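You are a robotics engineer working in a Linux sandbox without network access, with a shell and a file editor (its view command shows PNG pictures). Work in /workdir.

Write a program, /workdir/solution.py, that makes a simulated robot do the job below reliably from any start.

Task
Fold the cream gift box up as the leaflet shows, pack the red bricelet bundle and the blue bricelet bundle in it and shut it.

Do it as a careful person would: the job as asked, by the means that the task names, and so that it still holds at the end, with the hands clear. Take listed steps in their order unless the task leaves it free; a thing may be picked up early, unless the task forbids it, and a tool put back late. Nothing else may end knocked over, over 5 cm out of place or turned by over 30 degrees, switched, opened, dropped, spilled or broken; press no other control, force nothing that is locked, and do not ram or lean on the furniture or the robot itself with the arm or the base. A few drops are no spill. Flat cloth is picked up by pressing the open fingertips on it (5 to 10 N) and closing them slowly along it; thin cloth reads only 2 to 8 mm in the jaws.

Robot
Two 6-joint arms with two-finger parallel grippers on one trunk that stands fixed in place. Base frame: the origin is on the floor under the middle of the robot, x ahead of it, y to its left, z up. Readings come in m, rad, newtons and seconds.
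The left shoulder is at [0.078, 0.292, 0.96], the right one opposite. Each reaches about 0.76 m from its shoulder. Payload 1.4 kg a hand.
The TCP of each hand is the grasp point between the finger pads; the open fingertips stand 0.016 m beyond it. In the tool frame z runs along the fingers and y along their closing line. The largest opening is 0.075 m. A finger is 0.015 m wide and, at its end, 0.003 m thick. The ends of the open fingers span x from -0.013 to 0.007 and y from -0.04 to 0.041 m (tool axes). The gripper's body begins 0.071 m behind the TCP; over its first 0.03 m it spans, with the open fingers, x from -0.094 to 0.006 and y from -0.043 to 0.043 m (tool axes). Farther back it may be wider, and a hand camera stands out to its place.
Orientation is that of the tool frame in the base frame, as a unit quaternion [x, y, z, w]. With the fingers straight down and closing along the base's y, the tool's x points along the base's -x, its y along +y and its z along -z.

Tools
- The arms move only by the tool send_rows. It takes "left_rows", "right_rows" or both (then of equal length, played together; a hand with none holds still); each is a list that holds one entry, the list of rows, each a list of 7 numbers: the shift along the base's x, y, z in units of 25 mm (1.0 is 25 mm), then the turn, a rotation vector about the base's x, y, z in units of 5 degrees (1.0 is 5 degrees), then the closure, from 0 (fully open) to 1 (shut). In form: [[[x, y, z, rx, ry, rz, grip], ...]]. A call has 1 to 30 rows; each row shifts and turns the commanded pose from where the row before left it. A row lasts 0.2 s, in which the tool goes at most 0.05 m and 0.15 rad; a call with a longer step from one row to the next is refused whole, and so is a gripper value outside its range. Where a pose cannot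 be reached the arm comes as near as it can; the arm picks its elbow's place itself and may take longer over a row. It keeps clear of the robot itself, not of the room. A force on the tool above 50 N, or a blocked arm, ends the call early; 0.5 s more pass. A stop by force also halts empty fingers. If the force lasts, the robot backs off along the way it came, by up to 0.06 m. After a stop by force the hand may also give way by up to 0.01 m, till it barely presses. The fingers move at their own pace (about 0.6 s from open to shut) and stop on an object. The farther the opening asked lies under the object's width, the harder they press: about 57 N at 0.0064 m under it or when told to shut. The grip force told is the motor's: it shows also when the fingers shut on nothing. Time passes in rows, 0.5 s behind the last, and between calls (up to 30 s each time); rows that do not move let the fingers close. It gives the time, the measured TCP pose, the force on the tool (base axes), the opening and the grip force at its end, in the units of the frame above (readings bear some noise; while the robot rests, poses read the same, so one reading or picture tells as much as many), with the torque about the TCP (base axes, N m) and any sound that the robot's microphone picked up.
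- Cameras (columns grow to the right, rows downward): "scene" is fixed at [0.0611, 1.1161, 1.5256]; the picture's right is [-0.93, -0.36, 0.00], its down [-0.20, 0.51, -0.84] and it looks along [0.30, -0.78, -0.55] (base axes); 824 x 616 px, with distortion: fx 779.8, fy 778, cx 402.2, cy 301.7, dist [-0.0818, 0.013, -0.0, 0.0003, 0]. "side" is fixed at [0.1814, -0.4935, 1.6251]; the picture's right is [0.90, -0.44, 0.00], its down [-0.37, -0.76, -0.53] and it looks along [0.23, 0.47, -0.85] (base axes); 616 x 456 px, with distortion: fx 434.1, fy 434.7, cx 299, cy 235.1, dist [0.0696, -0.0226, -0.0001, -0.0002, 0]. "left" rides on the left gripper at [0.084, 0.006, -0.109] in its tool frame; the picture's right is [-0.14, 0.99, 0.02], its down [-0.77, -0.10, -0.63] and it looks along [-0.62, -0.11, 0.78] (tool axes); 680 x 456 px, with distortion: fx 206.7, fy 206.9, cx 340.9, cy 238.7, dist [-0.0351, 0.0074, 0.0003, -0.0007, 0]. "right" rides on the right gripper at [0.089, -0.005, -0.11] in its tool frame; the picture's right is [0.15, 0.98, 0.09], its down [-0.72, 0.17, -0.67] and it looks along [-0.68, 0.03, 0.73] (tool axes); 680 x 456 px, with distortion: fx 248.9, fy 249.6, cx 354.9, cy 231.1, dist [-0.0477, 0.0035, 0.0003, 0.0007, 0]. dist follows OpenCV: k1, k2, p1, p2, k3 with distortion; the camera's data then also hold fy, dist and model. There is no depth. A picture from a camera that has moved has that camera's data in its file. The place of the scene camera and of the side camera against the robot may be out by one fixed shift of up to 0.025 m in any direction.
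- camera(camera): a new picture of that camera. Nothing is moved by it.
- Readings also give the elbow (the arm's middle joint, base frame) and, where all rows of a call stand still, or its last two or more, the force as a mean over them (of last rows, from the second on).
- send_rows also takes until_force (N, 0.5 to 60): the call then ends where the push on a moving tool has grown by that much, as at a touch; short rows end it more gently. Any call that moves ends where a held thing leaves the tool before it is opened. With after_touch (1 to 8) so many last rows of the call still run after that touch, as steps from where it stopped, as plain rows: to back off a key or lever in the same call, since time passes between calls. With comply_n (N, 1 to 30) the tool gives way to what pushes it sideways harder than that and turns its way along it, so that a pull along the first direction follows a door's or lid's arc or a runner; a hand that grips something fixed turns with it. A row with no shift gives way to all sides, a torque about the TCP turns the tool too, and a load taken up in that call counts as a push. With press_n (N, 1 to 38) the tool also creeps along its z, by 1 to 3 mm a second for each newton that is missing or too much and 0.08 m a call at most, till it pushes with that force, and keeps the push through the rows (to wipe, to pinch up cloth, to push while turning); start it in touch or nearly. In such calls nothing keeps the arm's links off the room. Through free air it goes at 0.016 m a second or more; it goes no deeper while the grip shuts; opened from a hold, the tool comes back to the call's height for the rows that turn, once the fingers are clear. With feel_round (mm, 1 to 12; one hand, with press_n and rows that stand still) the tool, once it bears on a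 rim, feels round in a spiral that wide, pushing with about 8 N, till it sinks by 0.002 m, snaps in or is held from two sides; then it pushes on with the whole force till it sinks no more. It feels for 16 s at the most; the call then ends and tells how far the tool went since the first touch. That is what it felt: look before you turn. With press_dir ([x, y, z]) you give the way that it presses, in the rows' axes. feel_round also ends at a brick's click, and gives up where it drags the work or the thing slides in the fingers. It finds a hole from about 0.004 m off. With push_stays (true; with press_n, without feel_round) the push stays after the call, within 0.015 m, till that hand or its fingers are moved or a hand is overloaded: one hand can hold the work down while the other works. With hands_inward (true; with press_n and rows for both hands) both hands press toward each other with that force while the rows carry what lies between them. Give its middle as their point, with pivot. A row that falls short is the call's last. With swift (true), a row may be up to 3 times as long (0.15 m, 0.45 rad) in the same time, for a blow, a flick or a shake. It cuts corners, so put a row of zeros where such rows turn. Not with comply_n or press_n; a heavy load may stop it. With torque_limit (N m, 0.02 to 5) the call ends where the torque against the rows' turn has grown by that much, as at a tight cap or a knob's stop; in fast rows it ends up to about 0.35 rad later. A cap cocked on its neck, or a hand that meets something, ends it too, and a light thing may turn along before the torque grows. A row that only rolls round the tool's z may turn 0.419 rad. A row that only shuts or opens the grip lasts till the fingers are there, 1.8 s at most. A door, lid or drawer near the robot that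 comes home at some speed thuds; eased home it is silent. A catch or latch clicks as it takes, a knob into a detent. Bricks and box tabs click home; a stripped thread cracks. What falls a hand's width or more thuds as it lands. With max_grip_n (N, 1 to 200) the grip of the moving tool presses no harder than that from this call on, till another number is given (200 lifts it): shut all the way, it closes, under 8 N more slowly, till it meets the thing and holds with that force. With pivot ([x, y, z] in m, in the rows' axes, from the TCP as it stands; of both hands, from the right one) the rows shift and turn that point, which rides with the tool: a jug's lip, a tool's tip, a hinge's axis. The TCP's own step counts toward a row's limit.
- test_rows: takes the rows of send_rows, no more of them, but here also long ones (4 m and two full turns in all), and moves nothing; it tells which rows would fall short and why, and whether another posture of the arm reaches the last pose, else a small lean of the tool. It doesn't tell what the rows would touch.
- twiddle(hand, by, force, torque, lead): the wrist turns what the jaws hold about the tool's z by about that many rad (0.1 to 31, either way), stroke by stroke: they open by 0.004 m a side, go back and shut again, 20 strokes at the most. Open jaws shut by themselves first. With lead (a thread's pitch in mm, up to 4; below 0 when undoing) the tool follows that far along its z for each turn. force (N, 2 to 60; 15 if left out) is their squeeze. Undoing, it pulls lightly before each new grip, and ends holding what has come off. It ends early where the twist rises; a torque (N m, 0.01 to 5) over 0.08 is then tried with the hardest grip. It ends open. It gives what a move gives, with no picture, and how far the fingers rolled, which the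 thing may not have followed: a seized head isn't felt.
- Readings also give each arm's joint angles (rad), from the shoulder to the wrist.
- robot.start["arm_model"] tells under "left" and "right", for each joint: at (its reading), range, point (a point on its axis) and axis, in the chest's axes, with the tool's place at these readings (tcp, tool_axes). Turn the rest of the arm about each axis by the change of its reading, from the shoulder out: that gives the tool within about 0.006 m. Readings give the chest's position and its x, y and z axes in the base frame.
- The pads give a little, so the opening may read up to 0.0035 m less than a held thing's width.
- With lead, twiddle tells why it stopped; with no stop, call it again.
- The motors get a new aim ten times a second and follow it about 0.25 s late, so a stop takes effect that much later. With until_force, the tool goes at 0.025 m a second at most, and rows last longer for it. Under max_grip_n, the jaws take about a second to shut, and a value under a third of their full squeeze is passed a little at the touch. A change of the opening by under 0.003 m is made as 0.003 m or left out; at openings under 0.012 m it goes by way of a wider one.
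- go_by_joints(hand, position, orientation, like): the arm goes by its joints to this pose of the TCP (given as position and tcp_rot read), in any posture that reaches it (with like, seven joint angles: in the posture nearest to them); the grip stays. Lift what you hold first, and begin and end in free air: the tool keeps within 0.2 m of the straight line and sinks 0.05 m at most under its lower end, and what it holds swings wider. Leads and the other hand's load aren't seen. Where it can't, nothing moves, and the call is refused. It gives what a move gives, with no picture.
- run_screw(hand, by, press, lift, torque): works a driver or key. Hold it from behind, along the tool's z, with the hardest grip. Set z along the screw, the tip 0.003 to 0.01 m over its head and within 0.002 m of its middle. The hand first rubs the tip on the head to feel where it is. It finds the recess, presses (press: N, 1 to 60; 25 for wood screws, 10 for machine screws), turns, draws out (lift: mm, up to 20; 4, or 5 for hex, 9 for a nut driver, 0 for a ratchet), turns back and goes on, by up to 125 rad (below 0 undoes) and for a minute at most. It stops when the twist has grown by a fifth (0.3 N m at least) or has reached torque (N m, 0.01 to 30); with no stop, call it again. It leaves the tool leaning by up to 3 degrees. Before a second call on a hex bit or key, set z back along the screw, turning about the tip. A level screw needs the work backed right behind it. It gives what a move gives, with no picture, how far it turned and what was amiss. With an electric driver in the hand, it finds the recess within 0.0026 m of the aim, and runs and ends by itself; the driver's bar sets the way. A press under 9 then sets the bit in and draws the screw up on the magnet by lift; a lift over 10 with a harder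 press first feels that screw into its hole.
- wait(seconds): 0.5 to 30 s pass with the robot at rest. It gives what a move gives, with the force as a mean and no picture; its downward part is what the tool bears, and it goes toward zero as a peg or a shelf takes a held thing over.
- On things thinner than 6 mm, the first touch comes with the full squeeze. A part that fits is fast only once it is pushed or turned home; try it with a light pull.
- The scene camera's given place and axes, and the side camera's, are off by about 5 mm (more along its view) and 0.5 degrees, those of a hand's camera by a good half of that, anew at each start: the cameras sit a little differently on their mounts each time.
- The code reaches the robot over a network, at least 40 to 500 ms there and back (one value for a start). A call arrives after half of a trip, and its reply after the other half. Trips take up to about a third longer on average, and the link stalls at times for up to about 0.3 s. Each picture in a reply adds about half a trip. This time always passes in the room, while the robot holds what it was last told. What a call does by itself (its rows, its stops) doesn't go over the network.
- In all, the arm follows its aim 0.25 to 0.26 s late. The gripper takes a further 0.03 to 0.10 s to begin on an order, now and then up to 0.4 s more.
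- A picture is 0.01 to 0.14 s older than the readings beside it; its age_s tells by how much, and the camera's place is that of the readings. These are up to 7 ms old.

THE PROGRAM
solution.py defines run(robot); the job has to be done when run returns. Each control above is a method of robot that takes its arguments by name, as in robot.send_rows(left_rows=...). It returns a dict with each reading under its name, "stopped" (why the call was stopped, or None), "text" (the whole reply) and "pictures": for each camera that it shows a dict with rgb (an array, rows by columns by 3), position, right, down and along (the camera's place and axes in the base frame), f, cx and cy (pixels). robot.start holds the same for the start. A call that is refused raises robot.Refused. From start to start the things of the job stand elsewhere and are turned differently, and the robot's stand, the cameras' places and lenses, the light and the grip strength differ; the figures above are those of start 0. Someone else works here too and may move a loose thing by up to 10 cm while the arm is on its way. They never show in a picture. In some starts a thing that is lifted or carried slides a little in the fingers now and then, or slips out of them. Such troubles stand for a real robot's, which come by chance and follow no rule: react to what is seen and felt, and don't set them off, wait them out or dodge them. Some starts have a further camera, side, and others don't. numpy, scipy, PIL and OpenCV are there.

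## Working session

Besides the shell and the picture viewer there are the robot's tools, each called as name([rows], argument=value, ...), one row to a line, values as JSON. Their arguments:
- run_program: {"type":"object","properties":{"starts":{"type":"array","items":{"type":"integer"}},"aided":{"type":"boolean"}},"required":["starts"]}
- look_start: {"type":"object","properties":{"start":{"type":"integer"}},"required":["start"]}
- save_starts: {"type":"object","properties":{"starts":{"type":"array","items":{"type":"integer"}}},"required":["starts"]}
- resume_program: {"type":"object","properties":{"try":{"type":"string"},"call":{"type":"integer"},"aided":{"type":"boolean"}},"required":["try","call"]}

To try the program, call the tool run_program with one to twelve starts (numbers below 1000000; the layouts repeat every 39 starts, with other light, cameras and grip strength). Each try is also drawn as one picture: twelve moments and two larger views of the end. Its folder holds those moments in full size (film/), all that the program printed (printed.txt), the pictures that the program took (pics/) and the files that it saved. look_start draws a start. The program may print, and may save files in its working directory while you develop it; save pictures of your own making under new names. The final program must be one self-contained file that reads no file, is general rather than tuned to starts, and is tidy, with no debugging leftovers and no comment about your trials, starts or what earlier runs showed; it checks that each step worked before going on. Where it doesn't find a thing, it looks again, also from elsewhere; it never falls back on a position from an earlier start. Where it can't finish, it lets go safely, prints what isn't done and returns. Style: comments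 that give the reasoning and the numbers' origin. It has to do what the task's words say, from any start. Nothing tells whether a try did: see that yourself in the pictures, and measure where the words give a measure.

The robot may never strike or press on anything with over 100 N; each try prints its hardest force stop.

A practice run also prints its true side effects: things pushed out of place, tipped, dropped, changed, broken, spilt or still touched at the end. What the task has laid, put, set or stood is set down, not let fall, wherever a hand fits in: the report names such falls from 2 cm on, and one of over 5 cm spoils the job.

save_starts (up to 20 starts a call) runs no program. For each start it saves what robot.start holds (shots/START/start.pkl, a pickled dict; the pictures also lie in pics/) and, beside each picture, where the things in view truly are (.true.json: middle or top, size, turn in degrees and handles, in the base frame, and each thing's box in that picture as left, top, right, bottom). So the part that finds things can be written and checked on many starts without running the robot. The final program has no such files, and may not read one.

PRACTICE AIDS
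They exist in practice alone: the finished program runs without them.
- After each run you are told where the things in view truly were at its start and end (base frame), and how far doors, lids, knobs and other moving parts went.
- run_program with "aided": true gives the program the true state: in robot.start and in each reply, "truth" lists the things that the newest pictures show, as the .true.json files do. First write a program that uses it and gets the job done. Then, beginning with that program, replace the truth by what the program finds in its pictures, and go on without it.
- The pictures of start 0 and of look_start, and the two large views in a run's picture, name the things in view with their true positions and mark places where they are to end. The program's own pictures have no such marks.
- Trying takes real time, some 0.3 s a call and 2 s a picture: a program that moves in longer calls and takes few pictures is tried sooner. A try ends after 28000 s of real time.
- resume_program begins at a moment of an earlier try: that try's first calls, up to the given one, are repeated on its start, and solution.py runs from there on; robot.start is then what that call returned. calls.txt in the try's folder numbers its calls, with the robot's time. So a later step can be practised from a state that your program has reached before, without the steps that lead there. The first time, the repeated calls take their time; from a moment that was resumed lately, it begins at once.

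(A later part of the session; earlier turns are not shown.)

```bash
cd /workdir && cat src/g_fold.py
```

```text
# --------------------------------------------------------------------------------------
# The folds. All places and directions here are in the frame of the box.
# --------------------------------------------------------------------------------------

X, Y = AHEAD, LEFT
SPRING_BACK = 0.58        # let go, a crease keeps this much of the angle at which it was held
END = {TRAY: -Y, LID: Y}  # each hand leans toward its own end, away from the other hand


def at(x, y, z=0.0):
    return np.array([x, y, z])


def holding(role, lean=41, inward=8):
    """The gripper's body, which stands out opposite the camera, turns away from the other hand."""
    return stance(-END[role] * 0.3 - X, END[role] * lean - X * inward)


def astride(lean):
    """The jaws open along y, and the wrist leans along y by this angle."""
    return tipped(Y * lean) @ stance(-X, -X * 6)


def scooping(out, side, lean):
    """The flat pad of the outer finger faces a panel's edge, undercutting it by 8 degrees."""
    return tipped(out * 8) @ stance(side, side * lean)


class Crease(NamedTuple):
    """A crease seen along its line; angles count from the flat panel upward."""
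    hinge: np.ndarray
    out: np.ndarray

    def ray(self, angle):
        return self.out * cos(angle) + UP * sin(angle)

    def at(self, radius, angle):
        return self.hinge + radius * self.ray(angle)

    def radius(self, point):
        return np.hypot((point - self.hinge) @ UP, (point - self.hinge) @ self.out)

    def angle(self, point):
        return 90 - heading([(point - self.hinge) @ UP, (point - self.hinge) @ self.out])


class PanelJob(NamedTuple):
    """A panel that lies flat on the table, and how the hands stand to fold it."""
    name: object
    role: int              # the hand that folds it
    crease: Crease
    height: float          # from the crease to the panel's edge
    axes: np.ndarray
    held: np.ndarray       # where the other hand holds the blank down
    holding: np.ndarray
    ears: tuple = ()       # those that hang on it; they end bent back by some 42 degrees


class Folds:
    """The hands' moves for each fold.

    A fresh crease gives at about 0.25 N m, which is 5 N at a wall's edge, and is soft after
    that. As it springs back, a wall that is to stand upright has to be bent to 155 degrees or
    more, and held there for two seconds. Each move leaves the folds that it expects in the
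    model of the box, for the next look to check.
    """

    def __init__(self, bench):
        self.rig, self.box, self.hands = bench.rig, bench.box, bench.hands
        self.width, self.depth, self.height = self.box.pattern.size
        self.lid_start = self.depth / 2 + self.height
        self.lid_length = self.depth - 0.01
        self.lid_end = self.lid_start + self.lid_length
        self.flap = self.height - 0.009
        self.front = Crease(at(-0.008, -self.depth / 2, CARD / 2), -Y)
        self.back = Crease(at(-0.008, self.depth / 2), Y)
        self.lid_hinge = Crease(self.back.at(self.height, 90), Y)
        self.rim = at(-0.008, (RIM - self.depth) / 2, self.height)
        self.felt = dict.fromkeys(self.box.folds, 0)  # how often each crease was felt to go all the way

    def together(self, ways, **options):
        self.rig.move({own.hand: map(own.to_base, way) for own, way in ways.items()}, **options)

    def approach(self, goals):
        """Bring the hands over all walls to these waypoints."""
        self.rig.deploy({own.hand: own.to_base(goal._replace(over=goal.over or HIGH))
                         for own, goal in goals.items()})

    @staticmethod
    def above(place, axes):
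        """The shut fingers, ready to press on a place."""
        return To(place + UP * 0.015, axes, 0.0, finger=NONE)

    @staticmethod
    def hold(hand, place, force):
        hand.move(To(place - UP * 0.002), To(push=-UP * force), speed=0.03)

    def withdraw(self):
        """Take the push off gently where the tips have got to, and go straight up."""
        self.together({hand: [To(hand.tip, push=NONE, rows=7),
                              To(level(hand.tip) + UP * max(HIGH, hand.tip[2]))] for hand in self.hands})

    @staticmethod
    def check_pinch(hand, thickness=CARD):
        """The pads give by a millimetre or so; card that is held askew reads thicker."""
        if not 0.25 * thickness < hand.hand.opening < thickness + 0.003:
            raise Setback(f"the jaws closed to {hand.hand.opening * 1000:.1f} mm")

    @staticmethod
    def touch_down(worker, crease):
        """Set the finger on the table. Gives the crease at the table's height as it was felt."""
        worker.move(To(level(worker.aim) - UP * 0.004, rows=5), To(push=-UP * 4.5, rows=3))
        return Crease(level(crease.hinge) + UP * worker.tip[2], crease.out)

    def scoop(self, job, force, goal):
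        """Raise a panel that lies low: push on its edge toward the crease with this force, and rise."""
        worker, holder = self.hands[job.role], self.hands[1 - job.role]
        crease, height = self.touch_down(worker, job.crease), job.height
        out, held, start = crease.out, -UP * 26, level(worker.aim) + UP * 0.008
        # A push that misses the holding finger would spin the blank round it.
        toward = level(holder.aim - worker.tip)
        aside = toward / -(toward @ out) + out
        # With less than 4 N on the table, the joints' friction may float the finger over the edge.
        self.together({worker: [To(crease.at(height - 0.002, 0), push=(aside - out) * 3 - UP * 4.5, rows=8),
                                To(push=(aside - out) * 8 - UP * 4, rows=9)],
                       holder: [To(rows=8), To(push=held - (aside - out) * 4, rows=9)]})
        # The push grows with the crease's load. The edge is lost if the blank gives way, so the
        # holding finger answers all of it but the 4 N that the table's friction takes.
        angle, lift, push = 0.0, -2.0, 8.0
        for _ in range(24):
            if angle < goal:
                push = min(push + 1.2, force)
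                self.together({worker: [To(crease.at(height - 0.002, angle + 5), rows=2,
                                           push=crease.ray(angle + 90) * lift + (aside - crease.ray(angle)) * push)],
                               holder: [To(push=held - (aside - out) * (push - 4), rows=2)]})
                before, angle = angle, crease.angle(worker.tip)
                lift += 0.8 if angle - before < 4 else 0.0
        NOTE("scoop", crease.radius(worker.tip) / height, crease.angle(worker.tip), before, lift)
        if not goal <= angle < 75 or not 0.55 < crease.radius(worker.tip) / height < 1.15:
            self.together({worker: [To(start + UP * HIGH, push=NONE, rows=8)], holder: [To(push=held, rows=2)]})
            raise Setback("the finger has lost the panel's edge")
        self.together({worker: [To(worker.tip, push=NONE, rows=8), To(level(start) + UP * worker.tip[2]), To(start)],
                       holder: [To(push=held, rows=8)]})

    @staticmethod
    def crank(worker, crease, radius, goal, stride, steady=None):
        """Push a panel round to an angle, always square to where the finger has got to.

        A further push is either `steady`, or drags the finger along the panel to its radius.
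        """
        force, angle = 3.0, crease.angle(worker.tip)
        for _ in range(20):
            if angle >= goal:
                return
            drag = crease.ray(angle) * np.clip(500 * (radius - crease.radius(worker.tip)), -4, 4)
            worker.move(To(crease.at(radius, angle + stride), rows=3,
                           push=crease.ray(angle + 100) * force + (drag if steady is None else steady)))
            before, angle = angle, crease.angle(worker.tip)
            if angle - before < 0.4 * stride:
                force = min(force + 1.5, 14)

    def fold_over(self, job, goal, moment=0.0):
        """Bend a panel till the finger is at `goal`, then press it on down with this moment."""
        worker, holder = self.hands[job.role], self.hands[1 - job.role]
        crease, height = job.crease, job.height
        # The outer finger goes before the panel's edge, while the inner one spans the panel.
        self.approach({worker: To(crease.at(height + 0.011, 0) + UP * 0.012, job.axes, height + 0.01, finger=crease.out),
                       holder: self.above(job.held, job.holding)})
        self.hold(holder, job.held, 26)
        raised = 40 if self.felt[job.name] else self.box.folds[job.name]
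        if raised < 12:
            # At first only the very tip meets the edge, and holds half of its push sideways: enough
            # to leave the edge 3 mm off the table. There it meets the flat pad, which cannot slip.
            self.scoop(job, 15, 27)
            self.scoop(job, 11, 42)
        worker.move(To(jaws=height + 0.02))
        crease = self.touch_down(worker, crease)
        # The edge now stands off the table and meets the pad 16 mm up; it rolls on the pad
        # till the fingertip lies against the panel.
        radius, lower, first = height - 0.014, 0.016 * crease.ray(82), np.clip(raised, 20, 40)
        self.together({worker: [To(crease.at(height, first) - lower + crease.out * 0.017, push=NONE, rows=3),
                                To(crease.at(height, first) - lower, push=-crease.out * 6, rows=6)]
                       + [To(crease.at(height, angle) - lower, rows=1,
                             jaws=np.interp(angle, [first, 70], [height + 0.02, 0.04]),
                             push=crease.ray(angle + 90) * 4 - crease.ray(angle) * 6 * cos(angle))
                          for angle in span(first + 2, 82, 5)],
                       holder: [To(rows=3), To(push=crease.out * 4 - UP * 26, rows=6)]})
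        self.crank(worker, crease, radius, goal, 15 if moment else 8)
        lever = crease.radius(worker.tip)
        if moment:
            force = moment * (1 + 0.2 * self.felt[job.name]) / min(lever, radius)
            worker.move(To(crease.at(radius, 164), push=crease.ray(254) * min(force, 30)))
        worker.move(To(rows=12))
        NOTE("pressed", crease.angle(worker.tip), lever / height)
        # With the panel under it, the finger stays at least 10 degrees over the floor.
        if goal <= crease.angle(worker.tip) < min(goal + 45, 175) and lever < 1.2 * height:
            self.felt[job.name] += 1
            self.box.folds.update({job.name: SPRING_BACK * crease.angle(worker.tip), **dict.fromkeys(job.ears, -42)})
        self.together({worker: [To(worker.tip, push=NONE)]
                       + [To(crease.at(radius, angle)) for angle in span(goal - 10, 70, 25)]
                       + [To(crease.at(height + 0.015, 75))],
                       holder: [To(push=-UP * 14, rows=5)]}, speed=0.05)
        self.withdraw()

    def side_job(self, name, role, hinge, height, held):
        """The hands stand one behind the other, so their wrists lean apart and away from each other."""
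        side = name[1]
        return PanelJob(name, role, Crease(hinge, side * X), height, scooping(side * X, END[role], 24),
                        held, holding(1 - role, inward=8 if side == FAR else -4))

    def wall_job(self, side):
        job = self.side_job(("wall", side), TRAY, at(side * self.width / 2, -0.012), self.height,
                            at(-side * (self.width / 2 - 0.035), 0.02))
        return job._replace(ears=(("front ear", side), ("back ear", side)))

    def wing_job(self, side):
        return self.side_job(("wing", side), LID, at(side * (self.width / 2 - 0.0044), self.lid_end - 0.06),
                             self.height - 0.0085, at(-side * (self.width / 2 - 0.04), self.lid_end - 0.085))

    def flap_job(self):
        return PanelJob("flap", LID, Crease(at(0, self.lid_end), Y), self.flap, scooping(Y, -X, 8),
                        at(0, self.lid_start + 0.06), astride(-28))

    def ear_pose(self, side, end, angle, radius=None):
        """Tip and axes that pinch an ear from above when it is turned in by this angle."""
        along = end * Y * cos(angle) - side * X * sin(angle)
        corner = at(side * self.width / 2, end * (self.depth / 2 - CARD), self.height - 0.0195)
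        # At a far ear the fingers' wider side faces the corner, where it would jam.
        return corner + along * (radius or (0.047 if side == FAR else 0.04)), stance(side * along)

    def ear_holder(self):
        return at(0, self.lid_start + 0.08), holding(LID, 26)

    def ear(self, side, end):
        worker, holder = self.hands
        name = "back ear" if end > 0 else "front ear", side
        now = self.box.folds[name]
        # The wrist cannot turn as far back as the ear may stand, so the wide jaws gather it in
        # from anywhere between -48 and 25 degrees.
        first, middle = (10, -29) if now < 20 else (now, now)
        around, axes = self.ear_pose(side, end, middle, 0.033)[0], self.ear_pose(side, end, first)[1]
        self.approach({worker: To(around + UP * 0.04, axes, 0.07 if now < 20 else 0.045, finger=NONE),
                       holder: self.above(*self.ear_holder())})
        self.hold(holder, self.ear_holder()[0], 18)
        worker.move(To(around), To(*self.ear_pose(side, end, first, 0.033), 0.025, rows=5),
                    To(*self.ear_pose(side, end, first), rows=2), To(jaws=0.0, rows=3), speed=0.06)
        self.check_pinch(worker)
        worker.move(*(To(*self.ear_pose(side, end, angle), twist=0.07 * side * end, rows=1)
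                      for angle in span(first, 165, 7)), To(rows=10))
        NOTE("twist")
        self.check_pinch(worker)
        self.felt[name] += 1
        self.box.folds[name] = SPRING_BACK * 160
        worker.move(*(To(*self.ear_pose(side, end, angle), twist=0.0, rows=1) for angle in span(165, 98, 7)),
                    To(jaws=0.02, rows=3))
        self.withdraw()

    def front_grips(self):
        """Where the lid's hand lifts the near wall, and where it then holds the floor."""
        return ((at(-self.width / 2, 0.01, self.height - 0.02), stance(Y, Y * 15)),
                (at(0, self.depth / 2 - 0.056), stance(Y, Y * 35)))

    def bend_front(self):
        """Raise front and inner wall as one, and bend the inner wall over the ears.

        This long panel would buckle if it were scooped, so the box is tilted to get under it.
        """
        worker, holder = self.hands
        front, length = self.front, 2 * self.height + 0.005
        (wall, pinching), floor = self.front_grips()
        self.approach({holder: To(wall + UP * 0.04, pinching, 0.045, finger=NONE),
                       worker: To(front.at(length + 0.025, 0) + UP * 0.008, astride(-45), 0.04, finger=-Y)})
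        holder.move(To(wall), To(jaws=0.0, rows=4), To(wall + UP * 0.02, tipped(Y * 3) @ pinching, rows=4),
                    speed=0.06)
        NOTE("tilt", holder.hand.opening * 1000)
        worker.move(To(front.at(length - 0.016, 0) + UP * 0.005), speed=0.05)
        holder.move(To(wall + UP * 0.008), To(jaws=0.03, rows=4), To(wall + UP * 0.055), speed=0.06)
        self.approach({holder: self.above(*floor)})
        self.hold(holder, floor[0], 22)
        worker.move(*(To(front.at(length - 0.02, angle), astride(np.interp(angle, [30, 88], [-45, -5])),
                         push=front.ray(angle + 90) * 3, rows=1) for angle in span(8, 88, 4)))
        NOTE("up")
        top = Crease(front.at(self.height, 90), -Y)
        self.crank(worker, top, 0.036, 188, 15, Y * 3)
        worker.move(To(rows=8))
        NOTE("over")
        worker.move(To(worker.tip, push=NONE),
                    *(To(top.at(0.034, angle) - Y * 0.0002 * (200 - angle)) for angle in span(200, 100, 20)),
                    To(top.at(0.058, 20)))
        self.box.folds.update(front=SPRING_BACK * 88, rim=SPRING_BACK * 88)
        self.withdraw()

    def lock_front(self):
        """Take front and inner wall between the jaws, squeeze them together, press the tabs home."""
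        worker, holder = self.hands
        front, radius = self.front, self.height - 0.011
        floor = self.front_grips()[1]
        self.approach({holder: self.above(*floor),
                       worker: To(front.at(self.height + 0.01, 10), astride(-48), WIDE, over=0.11, finger=-Y)})
        self.hold(holder, floor[0], 22)
        # The outer finger raises the front wall while the inner one reaches over the inner wall.
        worker.move(*(To(front.at(radius, angle), push=front.ray(angle + 90) * min(3, angle / 25), rows=1)
                      for angle in span(12, 84, 6)))
        NOTE("up")
        # The inner fingertip has to pass over that wall's edge and come down on its face: a pad
        # that squeezed the edge would fold the rim up instead of the wall down.
        worker.move(To(front.at(radius, 88), astride(-62), push=Y * 3, rows=5), To(jaws=0.8 * self.height, rows=5),
                    To(rows=3), max_grip_n=20)
        NOTE("shut", worker.hand.opening * 1000)
        worker.move(To(axes=astride(-40), push=Y * 3 - UP * 2, rows=5), To(axes=astride(0), push=Y * 2 - UP * 4, rows=9))
        NOTE("over", worker.hand.opening * 1000)
        force = 3
        for height, jaws in ((0.55 * self.height, 0.7 * self.height), (0.017, 0.55 * self.height)):
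            place = front.at(height, 90) - Y * CARD
            worker.move(To(place, jaws=jaws, push=Y * 2 - UP * force, rows=5))
            while worker.tip[2] > height + 0.002 and force < 22:
                force += 3
                worker.move(To(push=Y * 2 - UP * force))
            NOTE("sink", force, worker.hand.opening * 1000)
        # The tabs scrape over the floor; rocking the wall outward lifts them on to their slots.
        push = Y * 2 - UP * 3
        for rock in (5, 8, 11):
            worker.move(To(place, astride(0), 0.014, push, rows=6, finger=-Y), To(rows=2))
            NOTE("tuck", worker.hand.opening * 1000)
            if worker.hand.opening > 0.03:
                raise Setback("the inner wall does not go down")
            worker.move(To(level(self.rim) + UP * worker.tip[2], jaws=0.0, push=-UP * 4, rows=2, finger=NONE),
                        To(rows=4), To(axes=astride(-rock), push=NONE, rows=4), To(rows=2), max_grip_n=200)
            worker.move(To(axes=astride(2), rows=4))
            NOTE("rock", worker.hand.opening * 1000)
            if worker.hand.opening < RIM + CARD:
                break
            worker.move(To(jaws=0.024, push=push, rows=5))
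        else:
            raise Setback("the tabs stick on the floor")
        # A light squeeze keeps the tabs over their slots, while the pad drags the inner wall down.
        worker.move(To(rows=5), max_grip_n=14)
        for force in (14, 22, 28, 33):
            if self.rig.clicks < 2 and worker.tip[2] > CARD:
                worker.move(To(level(worker.aim) + UP * worker.tip[2], push=-UP * force), To(rows=2))
                NOTE("slip", force)
        worker.move(To(level(worker.aim) + UP * worker.tip[2], push=-UP * 3, rows=6))
        worker.move(To(jaws=WIDE, push=NONE, rows=8), max_grip_n=200)
        NOTE("open")
        kept = 1 if self.rig.clicks >= 2 else SPRING_BACK
        self.box.folds.update(front=kept * 90, rim=kept * 80, inner=kept * 100)
        self.withdraw()

    def bend_back(self):
        """Raise the back wall by pulling the lid up by its flap, and lay it down again.

        The pull keeps the lid straight, so that it is the crease at the floor that gives. To
        get a finger under the flap, the box is tilted by its front wall.
        """
        holder, worker = self.hands
        grip, edge = self.rim - UP * 0.03, at(self.rim[0], self.lid_end + self.flap)
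        self.approach({holder: To(grip + UP * 0.05, astride(0), 0.045, over=0.1, finger=NONE),
                       worker: To(edge + at(0, 0.018, 0.008), astride(45), WIDE, finger=Y)})
        tilted = self.front.hinge + tipped(-Y * 7) @ (grip - self.front.hinge)
        holder.move(To(grip), To(jaws=0.0, rows=4), To(tilted, astride(-7), rows=4), speed=0.06)
        NOTE("tilt", holder.hand.opening * 1000)
        slid = Y * (holder.tip - tilted)[1]
        worker.move(To(edge + slid + at(0, -0.018, 0.006), push=-Y), speed=0.05)
        holder.move(To(grip + slid, astride(0), push=-UP * 10, rows=6))
        NOTE("under")
        self.box.centre, back = self.box.to_base(Y * (holder.tip - grip)[1]), self.back

        def flap(angle):
            return back.at(self.height + self.lid_length, angle) + back.ray(45) * (self.flap - 0.022)

        worker.move(To(flap(12), jaws=0.0, push=NONE, rows=6), To(rows=2))
        NOTE("pinch", worker.hand.opening * 1000)
        self.check_pinch(worker)
        for first, last in ((14, 92), (90, 4)):
            angles, sense = span(first, last, 3), np.sign(last - first)
            self.together({
                worker: [To(flap(a), push=back.ray(a) * 4 + back.ray(a + 90) * sense, rows=1) for a in angles],
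                holder: [To(push=-UP * 10 - Y * 3 * cos(a), rows=1) for a in angles]})
            NOTE("arc")
            self.check_pinch(worker)
            self.felt["back"] += back.angle(worker.tip) > 75
        self.box.folds.update(back=8, flap=18)
        worker.move(To(flap(1), push=-UP * 2, rows=2), To(rows=8), To(jaws=0.03, push=NONE, rows=4),
                    To(flap(1) + back.ray(45) * 0.05))
        holder.move(To(jaws=0.03, push=NONE, rows=5))
        self.withdraw()

    def lift_lid(self):
        """Lift the lid by the foot of its flap and let it down slowly.

        Its crease's friction then keeps it at some 12 degrees, so that a finger gets under it.
        """
        back, length = self.back, self.height + self.lid_length
        self.hands[LID].move(
            To(back.at(length, 3), push=-Y * 2.5),
            *(To(back.at(length, angle), push=back.ray(angle + 90) * 0.5 - back.ray(angle) * 2.5, rows=1)
              for angle in np.r_[span(5, 50, 2), span(50, 14, 2)]), speed=0.05)
        NOTE("lowered")
        self.hands[LID].move(To(back.at(length + 0.015, 13), push=NONE, rows=6), To(back.at(length + 0.03, 1)), speed=0.05)
        NOTE("left")

    def raise_lid(self):
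        """Hold the box down by its rim, and swing back wall and lid up and over with a finger."""
        front_hand, back_hand = self.hands
        back, hinge, radius = self.back, self.lid_hinge, self.lid_length - 0.042
        grip, lying = self.rim - UP * 0.015, self.box.lid_angle < 45
        self.approach({back_hand: To(back.at(self.height + self.lid_length + 0.045, 2), astride(45), 0.0, finger=NONE)})
        if lying:
            # Shutting the jaws on the front wall draws it exactly under the fingertips.
            self.approach({front_hand: To(grip + UP * 0.035, astride(0), 0.03, over=0.1, finger=NONE)})
            front_hand.move(To(grip), To(jaws=0.0, rows=4), To(rows=1), speed=0.06)
            self.check_pinch(front_hand, RIM + CARD)
            self.box.centre = self.box.to_base(Y * (front_hand.tip - grip)[1])
            front_hand.move(To(jaws=0.03, rows=4))
        self.approach({front_hand: self.above(self.rim, astride(-35))})
        # The rim is narrow: the finger is set firmly on it before the push makes it skid outward.
        front_hand.move(To(self.rim + UP * 0.006), To(rows=1), speed=0.03)
        self.hold(front_hand, self.rim + level(self.rim - front_hand.tip) + at(0, 0.001, -0.003), 10)
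        NOTE("held", (front_hand.tip - self.rim) * 1000)
        if lying:
            self.lift_lid()
        back_hand.move(To(back.at(self.height + radius + 0.022, 2), push=-Y),
                       *(To(back.at(self.height + radius + np.interp(angle, [0, 50], [0.02, 0]), angle),
                            push=back.ray(angle + 90), rows=1) for angle in span(2, 89, 3)))
        NOTE("up")
        back_hand.move(*(To(hinge.at(radius, angle), astride(np.interp(angle, [90, 135], [45, 55])),
                            push=hinge.ray(angle + 90) * 1.5, rows=1) for angle in span(93, 144, 3)))
        NOTE("lid")

    def tuck_flap(self):
        """Take the raised lid's corner between the fingers, and lead the flap in behind the front wall."""
        front_hand, back_hand = self.hands
        hinge = self.lid_hinge

        def on_flap(angle, outside, depth=0.5 * self.flap):
            return hinge.at(self.lid_length + outside, angle) + hinge.ray(angle + 90) * depth

        # One finger goes before the flap and the other on the lid, which frees the other hand
        # to back the box up.
        front_hand.move(To(front_hand.tip, push=NONE, rows=5), To(front_hand.tip + UP * 0.018),
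                        To(self.rim + at(0, -0.05, 0.025)), To(on_flap(145, 0.08, -0.005), finger=-Y),
                        To(on_flap(145, 0.06, -0.005), astride(5), 1.3 * self.flap),
                        To(on_flap(145, 0.035, 0.01)), To(on_flap(148, 0.035)))
        NOTE("straddle")
        stop = self.back.at(self.height - 0.018, 90) + Y * 0.005
        back_hand.move(To(back_hand.aim + hinge.ray(45) * 0.03, push=NONE),
                       To(stop + at(0, 0.03, 0.05), astride(25)), To(stop + Y * 0.025), To(stop, push=-Y * 2))
        front_hand.move(To(on_flap(149, 0.005), push=-hinge.ray(149)), speed=0.03)
        # The flap has to stand at about 107 degrees: at 95 it lands on the rim, and past 120 it
        # loses its spring. With the give of both arms, the finger then reads 13 mm under the lid.
        angle, force = 149.0, 1.0
        for _ in range(45):
            if front_hand.tip[2] > self.height + CARD + 0.008:
                self.together({front_hand: [To(on_flap(angle, -0.012), astride(154 - angle), rows=2,
                                               push=hinge.ray(angle + 90) - hinge.ray(angle) * force)],
                               back_hand: [To(push=-Y * max(2, 0.85 * force), rows=2)]})
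                under = (on_flap(angle, 0) + Y * (back_hand.tip - stop)[1] - front_hand.tip) @ hinge.ray(angle)
                NOTE("bend", angle, force, under * 1000)
                force = np.clip(force + np.clip(150 * (0.0135 - under), -0.6, 0.8), 0, 13)
                angle += 2 if under > 0.012 or force == 13 else 0
        NOTE("in")
        # The hand rolls upright, so that the inner finger takes the lid further down while the
        # outer one lets go of the flap. That one comes down on the rim when the lid is level.
        push = -UP * 4
        front_hand.move(To(push=push + Y * force, rows=2))
        front_hand.move(To(front_hand.aim - Y * 0.004, astride(-3), 1.3 * self.flap + 0.004, push + Y * 2, rows=6))
        NOTE("roll")
        self.together({front_hand: [To(self.rim + at(0, WIDE, CARD), astride(2), WIDE, push / 2, rows=6, finger=Y)],
                       back_hand: [To(push=NONE, rows=6), To(stop + Y * 0.03, rows=5)]})
        NOTE("free")

    def shut(self):
        """Swing the lid over, tuck its flap in and press it down; a lid that is nearly shut is only pressed."""
        front_hand, back_hand = self.hands
        if self.box.lid_angle < 163:
            self.raise_lid()
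            self.tuck_flap()
        else:
            self.approach({front_hand: To(self.rim + at(0, WIDE, 0.04), astride(2), WIDE, over=0.12, finger=Y)})
            front_hand.move(To(self.rim + at(0, WIDE, CARD)), speed=0.03)
        # Nothing stops the lid from sinking into the box, so it is pressed no harder than needed.
        for force in span(3, 12, 1):
            if front_hand.tip[2] > self.height + CARD / 2:
                front_hand.move(To(push=-UP * force))
        front_hand.move(To(rows=10))
        NOTE("pressed")
        # Should the lid spring open, it slides past a finger that rises this high.
        self.approach({back_hand: To(at(0, self.lid_start + 0.09, 0.13), astride(10))})
        front_hand.move(To(front_hand.tip, push=NONE, rows=4), To(front_hand.tip + UP * (self.lid_length + 0.02)))
        NOTE("left")
        self.box.folds.update(back=90, lid=90, flap=90)
```

```bash
cd /workdir && cat src/h_job.py && cat src/f_bench.py
```

```text
# --------------------------------------------------------------------------------------
# The job
# --------------------------------------------------------------------------------------

class Step(NamedTuple):
    name: str
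    act: object       # makes the moves
    done: object      # tells, after a look, whether they worked
    creases: list     # the creases to measure in that look, with the angles they may have
    poses: list       # (role, tip, axes): the poses that are hardest to reach
    rests: list       # places that need the table under them
    room: np.ndarray  # places that have to be free of other things
    sure: object      # tells whether the creases' angles are better known by feel than by sight


class Planner:
    """Chooses where the box is to lie for each step: it is too long for any one place to do."""

    SHIFT_COST = 0.4   # sliding the box is worth it for this much less strain

    def __init__(self, bench, steps):
        self.bench, self.steps = bench, steps
        grid = np.array(list(product(span(0.28, 0.56, 0.01), span(-0.32, 0.14, 0.02), span(-30, 30, 5))))
        self.centres = grid * [1, bench.box.way, 0] + UP * bench.table.height
        self.yaws = grid[:, 2]
        self.costs = [self.cost(step, self.centres, self.yaws) for step in steps]

    def placed(self, points, centres, yaws):
        return centres[..., None, :] + np.array(points) @ self.bench.box.axes_at(yaws).swapaxes(-1, -2)

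    def cost(self, step, centres, yaws):
        box, table = self.bench.box, self.bench.table
        turns = box.axes_at(yaws)
        cost = 0.1 * (yaws / 30)**2 + (yaws / 28)**4
        for role, tip, axes in step.poses:
            cost += self.bench.hands[role].hand.strain(centres + turns @ tip, turns @ axes * [1, box.way, 1])
        inside = table.inside[map_cells(self.placed(step.rests, centres, yaws))].min(axis=1)
        free = table.free[map_cells(self.placed(step.room, centres, yaws))].min(axis=1)
        return cost + 4 * np.maximum(0, 1 - inside / 0.03)**2 + 10 * np.maximum(0, 1 - free / 0.02)**2

    def plan(self, first):
        """Centre and yaw for each step from `first` on; None for as long as the box may stay."""
        box = self.bench.box
        centres, yaws = np.vstack([self.centres, box.centre]), np.r_[self.yaws, box.yaw]
        to_go = [np.zeros(len(yaws))]
        for step, cost in zip(self.steps[first:][::-1], self.costs[first:][::-1]):
            cost = np.r_[cost, self.cost(step, centres[-1:], yaws[-1:])]
            to_go.append(cost + np.minimum(to_go[-1], to_go[-1].min() + self.SHIFT_COST))
        choice, plan = -1, []
        for cost in to_go[:0:-1]:
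            if cost[choice] > cost.min() + self.SHIFT_COST:
                choice = cost.argmin()
            plan.append((centres[choice], yaws[choice]))
        return plan


class Job(Bench):
    """The steps of the job, and the moving of box and bundles between them."""

    side_taken = 0  # the side of the tray that holds the first bundle

    def list_steps(self):
        """The leaflet's steps, with the packing put in before the lid is shut."""
        box, folds = self.box, Folds(self)
        flat = edge_stations(box.pattern.outline, 0.015)[0] @ box.pattern.outline
        flat = np.vstack([flat, box.pattern.outline])
        walled = flat.copy()
        tray = flat[:, 1] < folds.lid_start + 0.005
        walled[tray, 0] = np.clip(flat[tray, 0], -box.width / 2 - 0.02, box.width / 2 + 0.02)
        locked = np.maximum(walled, at(-1, -box.depth / 2 - 0.02))
        middles = [NONE, at(0, folds.lid_start + 0.06)]
        steps = []

        def add(name, act, done, creases, poses, rests, room, sure=lambda: False):
            low = [tip for _, tip, _ in poses if tip[2] < 0.02]
            room = np.vstack([room, *rests, *low])
            steps.append(Step(name, act, done, creases, poses, middles + rests, room, sure))

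        def felt(name, times=1):
            return lambda: folds.felt[name] >= times

        def add_panel(name, job, bend, least, room):
            def done():
                # Ears that stay bent far back tell best that their wall has gone far enough over.
                seen = box.folds[job.name] >= least and all(box.folds[ear] < -20 or folds.felt[ear] for ear in job.ears)
                # Card on card is hard to see, so a fold that was felt twice counts as it is.
                return folds.felt[job.name] >= (1 if seen else 2)

            # The hand that holds the blank for a far panel may knock the near one back.
            panels = [job.name, (job.name[0], NEAR)] if job.crease.out[0] > 0 else [job.name]
            add(name, partial(folds.fold_over, job, *bend), done,
                [{panel: span(0, 110, 2)} for panel in panels] + [{ear: span(-60, 30, 5)} for ear in job.ears],
                [(job.role, job.crease.at(job.height, 0), job.axes), (1 - job.role, job.held, job.holding)],
                [job.held, job.crease.at(job.height + 0.02, 0)], room, felt(job.name, 2))

        for side, name in ((NEAR, "near"), (FAR, "far")):
            # From 135 degrees on the ears lie on the blank and have to be bent back: hence 0.75 N m.
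            add_panel(f"the {name} side wall up", folds.wall_job(side), (135, 0.75), 84, flat)
        for side, end in ((FAR, 1), (NEAR, 1), (NEAR, -1), (FAR, -1)):
            ear = "back ear" if end > 0 else "front ear", side
            add(f"a {ear[0]} in", partial(folds.ear, side, end), felt(ear), [{ear: span(-60, 99, 3)}],
                [(TRAY, *folds.ear_pose(side, end, angle)) for angle in (10, 165)] + [(LID, *folds.ear_holder())],
                [], walled, felt(ear))
        wall, floor = folds.front_grips()
        front = [{"front": span(0, 72, 6), "rim": span(0, 72, 8)}, {"front": span(0, 72, 2)}, {"rim": span(0, 72, 3)}]
        at_rim = TRAY, folds.rim, astride(0)
        add("the front wall up", folds.bend_front,
            lambda: box.folds["front"] > 15 and box.folds["rim"] > 40, front,
            [(LID, *wall), (LID, *floor), (TRAY, folds.front.at(2 * box.height + 0.03, 0), astride(-45)),
             (TRAY, folds.front.at(1.7 * box.height, 90), astride(-5))], [wall[0]], walled)
        add("the inner wall's tabs home", folds.lock_front, lambda: self.rig.clicks >= 2, [],
            [(LID, *floor), at_rim], [folds.rim], walled)
        lid = [{"back": span(0, 30, 3), "lid": span(-21, 12, 3)}, {"flap": span(0, 120, 2)}]
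        add("the back wall up", folds.bend_back, felt("back"), lid,
            [at_rim, (LID, at(0, folds.lid_end + box.height + 0.01), astride(45)),
             (LID, at(0, box.depth / 2, box.height + box.depth), astride(45))], [folds.rim], locked)
        # The flap is left springy, at some 65 degrees: its friction is what keeps the lid shut.
        add_panel("the lid's flap in", folds.flap_job(), (95, 0), 48, locked)
        for side, name in ((NEAR, "near"), (FAR, "far")):
            add_panel(f"the lid's {name} wing in", folds.wing_job(side), (135, 0.3), 86, locked)
        # The filled box is to stand well in from the table's edge.
        tray = list(box.pattern.panels["floor"].corners)
        for colour in COLOURS:
            add(f"the {colour} bundle packed", partial(self.pack, colour), lambda c=colour: c not in self.bundles, [],
                [(role, at(0.03, 0, 0.06), stance(END[role], END[role] * 10)) for role in (TRAY, LID)], tray, locked)
        add("the lid shut", folds.shut, lambda: box.lid_angle > 175,
            [{"back": span(0, 90, 10), "lid": span(0, 96, 6)}, {"lid": span(0, 96, 1.5)}, {"flap": span(20, 90, 10)}],
            [at_rim, (LID, at(0, folds.lid_end + 0.02), astride(45)),
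             (LID, at(0, 0, box.height + 0.07), astride(55)),
             (TRAY, at(0, -box.depth / 2, box.height + 0.1), astride(5))], tray, locked)
        return steps

    def grips(self, centre, yaw):
        """A place for each hand to press on while it slides the box to this pose."""
        box = self.box
        lid_start = box.depth / 2 + box.height
        places = [at(-0.015, 0.01), at(-0.015, lid_start + 0.06)]
        if max(box.folds.values()) < 5:
            places = [at(x, y) for x in (-0.05, 0, 0.05)
                      for y in span(-lid_start - 0.02, lid_start + box.depth, 0.04)]
        places = np.array(places)
        track = np.array([box.to_base(places), places @ box.axes_at(yaw).T + centre])
        costs = [np.sum(own.hand.strain(track, self.sliding(own.hand))
                        + 20 * (self.table.inside[map_cells(track)] < 0.02), axis=0) for own in self.hands]
        # Side by side, 0.2 m apart, the hands have a good lever and are out of each other's way.
        apart = ((track[:, None, :, 1] - track[:, :, None, 1]) * box.way).min(axis=0)
        lever = norm(places[None] - places[:, None])
        cost = (costs[0][:, None] + costs[1][None] + (np.maximum(0, 0.12 - apart) / 0.05)**2
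                + ((lever - 0.22) / 0.1)**2)
        return places[list(np.unravel_index(cost.argmin(), cost.shape))]

    @staticmethod
    def sliding(hand):
        return stance(hand.outward * 0.5 - AHEAD, hand.outward * 32 - AHEAD * 8)

    def next_stage(self, centre, yaw):
        """Poses for one slide toward a goal that keeps the box on the table and off other things."""
        box, table = self.box, self.table
        corners = box.footprint()
        middle = corners.mean(axis=0)
        here, goal = box.to_base(middle), centre + box.axes_at(yaw) @ middle
        direct = here + (goal - here) * min(1, 0.16 / max(norm(goal - here), 1e-6))
        parts = np.linspace(0, 1, 7)
        best = np.inf, None
        for x, y, share in product(span(-0.08, 0.08, 0.02), span(-0.08, 0.08, 0.02), (1, 0.5, 0)):
            yaws = box.yaw + parts * share * np.clip(yaw - box.yaw, -35, 35)
            middles = here + np.outer(parts, direct + [x, y, 0] - here)
            track = middles[:, None] + (corners - middle) @ box.axes_at(yaws).swapaxes(1, 2)
            free = table.free[map_cells(track)]
            crowding = np.maximum(0, 0.012 - free).sum(axis=1)
            overhang = np.maximum(0, 0.04 - table.inside[map_cells(middles)])
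            cost = (norm(middles[-1] - goal) + np.radians(abs(yaw - yaws[-1])) * 0.25
                    + 20 * (crowding.max() - crowding[0] + overhang.max() - overhang[0]))
            if cost < best[0]:
                best = cost, (middles - box.axes_at(yaws) @ middle, yaws, track.reshape(-1, 3))
        return best[1]

    def slide(self, centres, yaws):
        """Press two fingertips on the card and lead it through these poses."""
        box = self.box
        grips = dict(zip((own.hand for own in self.hands), self.grips(centres[-1], yaws[-1])))
        tracks = {hand: centres + box.axes_at(yaws) @ grip for hand, grip in grips.items()}
        self.rig.deploy({hand: To(track[0] + UP * 0.015, self.sliding(hand), 0.0, over=track[0, 2] + HIGH,
                                  finger=NONE) for hand, track in tracks.items()})
        # The card rubs on the table with about 0.4 of the push.
        self.rig.move({hand: [To(track[0], rows=3), To(push=-UP * 5)]
                       + [To(place, push=unit(place - before) * 2 - UP * 5, rows=3)
                          for before, place in zip(track, track[1:])] for hand, track in tracks.items()})
        box.centre, box.yaw = centres[-1], yaws[-1]
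        self.rig.move({hand: [To(hand.tip, push=NONE, rows=3), To(hand.tip + UP * HIGH)] for hand in tracks})

    def make_ready(self, planner, index):
        """Bring the box to where this step can be done, after moving bundles out of the way."""
        box = self.box
        for rounds in range(12):
            plan = planner.plan(index)
            rooms = [planner.placed(step.room, *pose) for step, pose in zip(planner.steps[index:], plan)]
            centres, yaws, swept = self.next_stage(*plan[0])
            # The fingers slip a little in each slide; after many, near enough has to do.
            there = (norm(centres[-1] - box.centre) < 0.006 + 0.002 * rounds
                     and abs(yaws[-1] - box.yaw) < 2 + rounds / 2)
            needed = np.vstack([rooms[0], swept])
            if not any(self.put_aside(colour, needed, np.vstack(rooms)) for colour in self.bundles):
                if there:
                    return
                self.slide(centres, yaws)
            self.look()
        raise Setback("the box does not slide to where it is needed")

    @staticmethod
    def gripping(hand, bundle):
        """Strain and axes of the best way to take a bundle across its band from above."""
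        best = np.inf, None
        for camera, lean, roll in product((1, -1), span(-28, 28, 7), (-5, 0, 5)):
            # A lean along the bundle leaves the pads flat on its sides; one across it does not.
            axes = stance(bundle.along * camera, bundle.along * lean + np.cross(UP, bundle.along) * roll)
            strain = hand.strain(bundle.centre[None], axes)[0] + (lean / 45)**2 + abs(roll) / 20
            if strain < best[0]:
                best = strain, axes
        return best

    def nudge(self, hand, bundle):
        """Push a bundle that lies too far out or too close in to a better place, and give that place."""
        home = unit(level(hand.arm.shoulder - bundle.centre))
        best = np.inf, None
        for turn, size in zip((0, 90, 180, 270), (BUNDLE_LENGTH, BUNDLE_WIDTH) * 2):
            way = yawed(turn) @ bundle.along
            stroke = bundle.centre + np.outer([-0.03 - size / 2, 0.075 - size / 2], way) + UP * 0.008
            moved = Bundle(bundle.centre + way * 0.075, bundle.along)
            room = np.minimum(self.table.inside, self.table.free)[map_cells(moved.spine())].min()
            cost = self.gripping(hand, moved)[0] + 20 * (room < 0.04)
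            # With the camera to one side, neither it nor the gripper's body comes low in a lean.
            for camera, lean in product((1, -1), span(-30, 45, 15)):
                axes = stance(np.cross(UP, home) * camera, home * lean)
                strain = cost + hand.strain(stroke, axes).max()
                if strain < best[0]:
                    best = strain, (*stroke, axes, moved.centre)
        first, last, axes, place = best[1]
        NOTE("rake", best[0])
        clear = last + unit(first - last) * 0.02
        hand.move(To(first, axes, 0.0, over=first[2] + 0.06, finger=NONE), speed=0.15)
        hand.move(To(last), To(clear), To(clear + UP * 0.07), speed=0.04)
        return place

    def pick(self, colour):
        """Take a bundle, gently. Gives the hand and the bundle as it lay."""
        place, seen = self.bundles[colour].centre, None
        for _ in range(6):
            bundle = self.bundles[colour] = seen or self.look_at_bundle(colour, place)
            place, seen = bundle.centre, None
            hand = self.nearer_hand(place)
            self.stand_back(but=hand)
            strain, axes = self.gripping(hand, bundle)
            if strain > 1.2 and not self.in_tray(place):
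< truncated lines 255-262 >
...abs(seen.along @ bundle.along) < cos(7):
                continue
            hand.move(To(jaws=BUNDLE_WIDTH + 0.016 if self.in_tray(place) else WIDE), To(grip), speed=0.06)
            hand.move(To(jaws=0.0, rows=1), To(rows=8), max_grip_n=GRIP_FORCE)
            NOTE("grip", hand.opening * 1000)
            if self.holds(hand):
                return hand, Bundle(level(hand.tip) + UP * place[2], bundle.along)
            self.let_go(hand)
            seen = None
        raise Setback(f"the {colour} bundle could not be taken")

    @staticmethod
    def holds(hand):
        return abs(hand.opening - BUNDLE_WIDTH) < 0.008

    def let_go(self, hand):
        hand.move(To(jaws=BUNDLE_WIDTH + 0.008, rows=1), To(rows=3))
        hand.move(To(level(hand.aim) + UP * (self.table.height + HIGH)), speed=0.05, max_grip_n=200)

    def carry(self, colour, hand, bundle, goal):
        """Carry the held bundle as low as the box allows, set it down at the goal and let go."""
        start, axes = hand.aim, hand.axes
        end = goal.centre + UP * GRIP_HEIGHT
        parts = np.linspace(0, 1, 21)
        path = start + np.outer(parts, end - start)
        swing = wrapped(heading(goal.along) - heading(bundle.along), 180)
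        swing = min((swing - 180, swing, swing + 180), key=lambda swing: abs(swing) / 1000
                    + hand.strain(path, yawed(parts * swing) @ axes).max())
        # Each place on the way has to clear what is within the bundle's reach of it.
        edges = self.box.to_base(self.box.edges(self.box.frames(self.box.folds))[0][0])
        tops = np.where(norm(level(path[:, None] - edges)) < 0.11, edges[:, 2], self.table.height).max(axis=1)
        path[:, 2] = tops + 0.012 + GRIP_HEIGHT
        way = [To(place, yawed(part * swing) @ axes) for place, part in zip(path, parts)]
        try:
            hand.move(*way, To(rows=1), speed=0.07)
            hand.move(To(hand.aim + 0.8 * level(end - hand.tip)), To(rows=1))
            NOTE("above", hand.opening * 1000)
            hand.move(To(level(hand.aim) + UP * (end[2] - 0.002)), To(rows=1), speed=0.04)
            NOTE("down", hand.opening * 1000)
            if not self.holds(hand):
                raise Setback("the bundle has slipped out of the fingers")
        except Setback:
            if self.holds(hand):
                self.rig.relax()
                hand.move(To(start, axes, over=path[:, 2].max()), speed=0.05)
            raise
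        finally:
            self.bundles[colour] = Bundle(level(hand.tip) + UP * goal.centre[2], goal.along)
            self.let_go(hand)

    def put_aside(self, colour, needed, later):
        """Move a bundle clear of the places needed now and, if it can be, of those needed later.

        Tells whether it was moved.
        """
        def room_beside(places):
            blocked = covered([self.box.to_base(self.box.pattern.outline)])
            blocked[map_cells(places)] = True
            return clearance_map(cv2.morphologyEx(blocked.astype(np.uint8), cv2.MORPH_CLOSE, np.ones((61, 61)),
                                                  borderType=cv2.BORDER_CONSTANT, borderValue=0) > 0)

        def gap(bundle):
            return norm(level(needed[:, None] - bundle.spine())).min()

        bundle = self.bundles[colour]
        if gap(bundle) > 0.05:
            return False
        hand = self.nearer_hand(bundle.centre)
        others = [other.spine() for name, other in self.bundles.items() if name != colour]
        now = np.minimum.reduce([room_beside(np.vstack([needed, *others])), self.table.inside + 0.02, self.table.free])
        room = 4 * np.minimum(now, 0.065) + np.minimum(np.minimum(now, room_beside(later)), 0.09)
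        places = MAP[::3, ::3].reshape(-1, 3) + UP * self.table.height
        reach = norm(level(places - hand.arm.shoulder))
        places = places[(reach > 0.25) & (reach < 0.48) & (places[:, 0] > 0.27) & (places @ hand.outward > 0)]
        best = -np.inf, None
        for along in yawed(np.arange(0, 180, 15)) @ AHEAD:
            merit = (room[map_cells(Bundle(places, along).spine())].min(axis=1)
                     - 0.05 * norm(places - bundle.centre) + 0.003 * abs(along @ bundle.along))
            if merit.max() > best[0]:
                best = merit.max(), Bundle(places[merit.argmax()], along)
        if gap(best[1]) < gap(bundle) + 0.01:
            return False
        NOTE("aside", best[1].centre[:2] * 1000, gap(best[1]) * 1000)
        self.carry(colour, *self.pick(colour), best[1])
        return True

    def in_tray(self, place):
        return np.all(np.abs(self.box.from_base(place)[:2]) < self.box.pattern.size[:2] / 2)

    def pack(self, colour):
        """Lay a bundle lengthwise in the tray, clear of the side wall where a wing is to go."""
        box = self.box
        hand, bundle = self.pick(colour)
        side = -self.side_taken or (FAR if hand is self.hands[TRAY].hand else NEAR)
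        place = at(side * (0.25 * box.width - 0.007), 0.006, CARD)
        self.carry(colour, hand, bundle, Bundle(box.to_base(place), box.axes @ Y))
        seen = self.bundles[colour] = self.look_at_bundle(colour, box.to_base(place))
        # Wings and flap can nudge a bundle by a centimetre; the picture is good to half of that.
        off = np.abs(box.from_base(seen.spine()) - place)
        NOTE("packed", (box.from_base(seen.centre) - place)[:2] * 1000, off[:, 0].max() * 1000)
        if off[:, 0].max() < 0.014 and off[1, 1] < 0.018:
            self.side_taken = side
            del self.bundles[colour]

    def attempt(self, name, action, tries):
        """Try an action till it tells that it has worked; after each failure, free the hands."""
        for again in range(tries):
            try:
                if action(again):
                    return True
                print(f"{name}: not yet as it should be")
            except (Setback, self.rig.robot.Refused) as trouble:
                print(f"{name}: {trouble}")
                self.rig.free_hands(self.table.height + 0.12 if self.table else 0.95)
        return False

    def check(self, step):
        self.look(*[] if step.sure() else step.creases)
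        return step.done()

    def do_step(self, planner, index, again):
        step = planner.steps[index]
        if again and self.check(step):
            return True
        self.make_ready(planner, index)
        step.act()
        return self.check(step)

    def work(self):
        """Do the steps in their order. Gives the names of those that are not done."""
        if not self.attempt("the survey", lambda again: self.survey(), 3):
            return ["all of the job, as the blank and the bundles were not found"]
        planner = Planner(self, self.list_steps())
        steps, index = planner.steps, 0
        while index < len(steps):
            step = steps[index]
            if not (step.done() or self.attempt(step.name, partial(self.do_step, planner, index), 9)):
                break
            # A step may have undone the one before it.
            index += 1 if index == 0 or steps[index - 1].done() else -1
        return [step.name for step in steps[index:]]


def run(robot):
    job = Job(robot)
    undone = job.work()
    with suppress(Setback, robot.Refused):
        job.stand_back()
    print("Not done: " + "; ".join(undone) if undone else "The box is folded, packed and shut.")
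# --------------------------------------------------------------------------------------
# Looking, and moving things about on the table
# --------------------------------------------------------------------------------------

# Poses for pictures, for the left hand and mirrored for the right one: fingertip (x, y, z),
# heading of the camera's side, lean (x, y). The first set, at the height where the hands
# begin, takes in the whole table. The second, with z over the table, spreads over the places
# and leans of the work, so that each joint's error shows.
SURVEY_POSES = [((0.33, 0.48, 0.95), 255, (0, 0)), ((0.42, 0.42, 0.95), 180, (-22, 0)),
                ((0.38, 0.14, 0.95), 180, (-20, 5)), ((0.30, 0.12, 0.95), 90, (0, 5)),
                ((0.30, 0.36, 0.95), 135, (0, 0))]
GAUGE_POSES = [((0.45, 0.28, 0.12), 100, (0, 10)), ((0.44, 0.16, 0.10), 180, (-5, 35)),
               ((0.42, 0.02, 0.10), 90, (-5, 25)), ((0.29, -0.02, 0.12), 90, (0, 15)),
               ((0.35, -0.08, 0.10), 180, (-10, 35)), ((0.38, 0.04, 0.16), 170, (-28, 0)),
               ((0.40, 0.13, 0.14), 235, (-8, -5)), ((0.33, 0.08, 0.14), 55, (0, 0)),
               ((0.32, 0.20, 0.11), 170, (-12, 0))]
COLOURS = ("red", "blue")
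TRAY, LID = 0, 1  # the hand at the tray's end of the blank, and the one at the lid's end
HIGH = 0.085      # a fingertip this far over the table passes over all walls


class Bench:
    """The robot at its table, with what it knows of the box and the bundles."""

    def __init__(self, robot):
        self.rig = Rig(robot)
        self.box = self.table = None
        self.hands = []      # the tray's and the lid's hand, in the frame of the box
        self.bundles = {}    # those that still lie on the table
        self.clarity = 0.35  # how clearly the box's edges showed when it was last found

    def stand_back(self, but=None):
        rests = {hand: AHEAD * 0.3 + hand.outward * 0.42 + UP * 0.95 for hand in self.rig.hands if hand is not but}
        self.rig.deploy({hand: To(rest, stance(-AHEAD), WIDE, over=rest[2], finger=NONE)
                         for hand, rest in rests.items() if norm(hand.aim - rest) > 0.001})

    def tour(self, poses, height=0.0):
        """A picture of each hand's camera from each of these poses."""
        views = []
        for hand in self.rig.hands:
            mirror = AHEAD + hand.outward + UP
            for tip, camera, lean in poses:
                axes = stance(yawed(camera) @ AHEAD * mirror, np.r_[lean, 0] * mirror)
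                hand.move(To(tip * mirror + UP * height, axes, over=0), To(rows=1), speed=0.2)
                views.append(View(self.rig, hand.name))
            self.stand_back()
        return views

    def survey(self):
        """Find the blank; from its outline, its size, the table's height and the arms' errors."""
        rig = self.rig
        self.stand_back()
        fixed = [View(rig, name) for name in ("scene", "side") if name in rig.robot.start["pictures"]]
        views = self.tour(SURVEY_POSES)
        found = find_blank(fixed + views)
        if not found:
            raise Setback("the blank is not to be seen")
        pattern, centre, yaw = found
        views += self.tour(GAUGE_POSES, centre[2])
        for _ in range(2):
            sightings, pattern = sight_blank(views, pattern, centre, yaw)
            if any(sum(s.view.hand is hand for s in sightings) < 7 for hand in rig.hands):
                raise Setback("too few pictures show the blank at one place")
            centre, yaw, scale, scatter = calibrate(rig.hands, sightings, centre, yaw)
            pattern = Pattern(*pattern.size * scale)
        if scatter > 0.005:
            raise Setback("the pictures disagree on the blank's place")
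        for sighting in sight_blank(fixed, pattern, centre, yaw, resize=False)[0]:
            rig.fixed_cameras[sighting.view.name] = sighting.camera(centre, yaw)
        for view in views:
            view.place()
        self.box = Box(pattern, centre, yaw)
        self.hands = [BoxHand(hand, self.box) for hand in rig.hands[::-self.box.way]]
        places = [spot_bundle(views, colour, centre[2], self.in_reach()) for colour in COLOURS]
        self.table = Table(views, self.box, places)
        self.bundles = {colour: self.look_at_bundle(colour, place) for colour, place in zip(COLOURS, places)}
        return True

    def in_reach(self):
        return np.any([norm(level(MAP - hand.arm.shoulder)) < 0.72 for hand in self.rig.hands], axis=0)

    def nearer_hand(self, place):
        return min(self.rig.hands, key=lambda hand: norm(place - hand.arm.shoulder))

    def box_views(self, height):
        """Pictures of the box from two sides, which between them fix every panel's angle."""
        box = self.box
        goals = {}
        # Once all is packed, the tray's hand stays outside the lid's swing.
        for own, y, camera in zip(self.hands, (-0.09 if self.bundles else -0.2, 0.2), (0.4, 4)):
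            hand = own.hand
            tip = box.to_base(LEFT * y) + UP * height
            # Each hand keeps to where it has room, however the box lies.
            sideways = np.clip(tip @ hand.outward, box.to_base(LEFT * 0.055) @ hand.outward + 0.13, 0.45)
            tip = AHEAD * np.clip(tip[0], 0.33, 0.47) + hand.outward * sideways + UP * tip[2]
            axes = stance(hand.outward * camera - AHEAD, hand.outward * 8 - AHEAD * 5)
            goals[hand] = To(tip, axes, 0.0, over=tip[2], finger=NONE)
        self.rig.deploy(goals)
        self.rig.move({hand: [To(rows=1)] for hand in goals})
        self.rig.regain_step()
        return [View(self.rig, name) for name in ("left", "right", *self.rig.fixed_cameras)]

    def look(self, *creases):
        """Find the box again, and with it the angles of these creases (name: angles to try)."""
        for height in (0.14, 0.2):
            tracker = Tracker(self.box, self.box_views(height))
            clarity = tracker.follow(0.03, 8, creases)
            # A model that has caught on the wrong edges is at most 0.7 times as clear as a true one.
            if clarity < 0.85 * self.clarity:
                clarity = tracker.follow(0.14, 40, creases)
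            if clarity > 0.7 * self.clarity:
                self.clarity = max(clarity, 0.3)
                return tracker.views
        self.clarity = max(0.8 * self.clarity, 0.3)
        raise Setback("the box is not where, or not as, it should be")

    def look_at_bundle(self, colour, place):
        """The bundle as a hand sees it from above; if it is gone, it is sought on the whole table."""
        for attempt in range(3):
            if attempt:
                self.stand_back()
                place = spot_bundle(self.tour(SURVEY_POSES), colour, self.table.height,
                                    self.in_reach() & (self.table.inside > 0))
            hand = self.nearer_hand(place)
            self.stand_back(but=hand)
            home = level(hand.arm.shoulder - place)
            # The fingertips stay beyond the bundle, out of the camera's way to it.
            lean = unit(home) * np.interp(norm(home), [0.35, 0.62], [0, 38])
            axes = stance(yawed(25 * attempt * (-1)**attempt) @ home, lean)
            tip = place - axes @ [max(0.02, 0.27 - norm(home)), 0, 0.17]
            hand.move(To(tip, axes, WIDE, over=place[2] + 0.13, finger=NONE), To(rows=1), speed=0.2)
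            bundle = see_bundle(View(self.rig, hand.name), colour, place)
            if bundle:
                return bundle
        raise Setback(f"the {colour} bundle is not to be seen")
```

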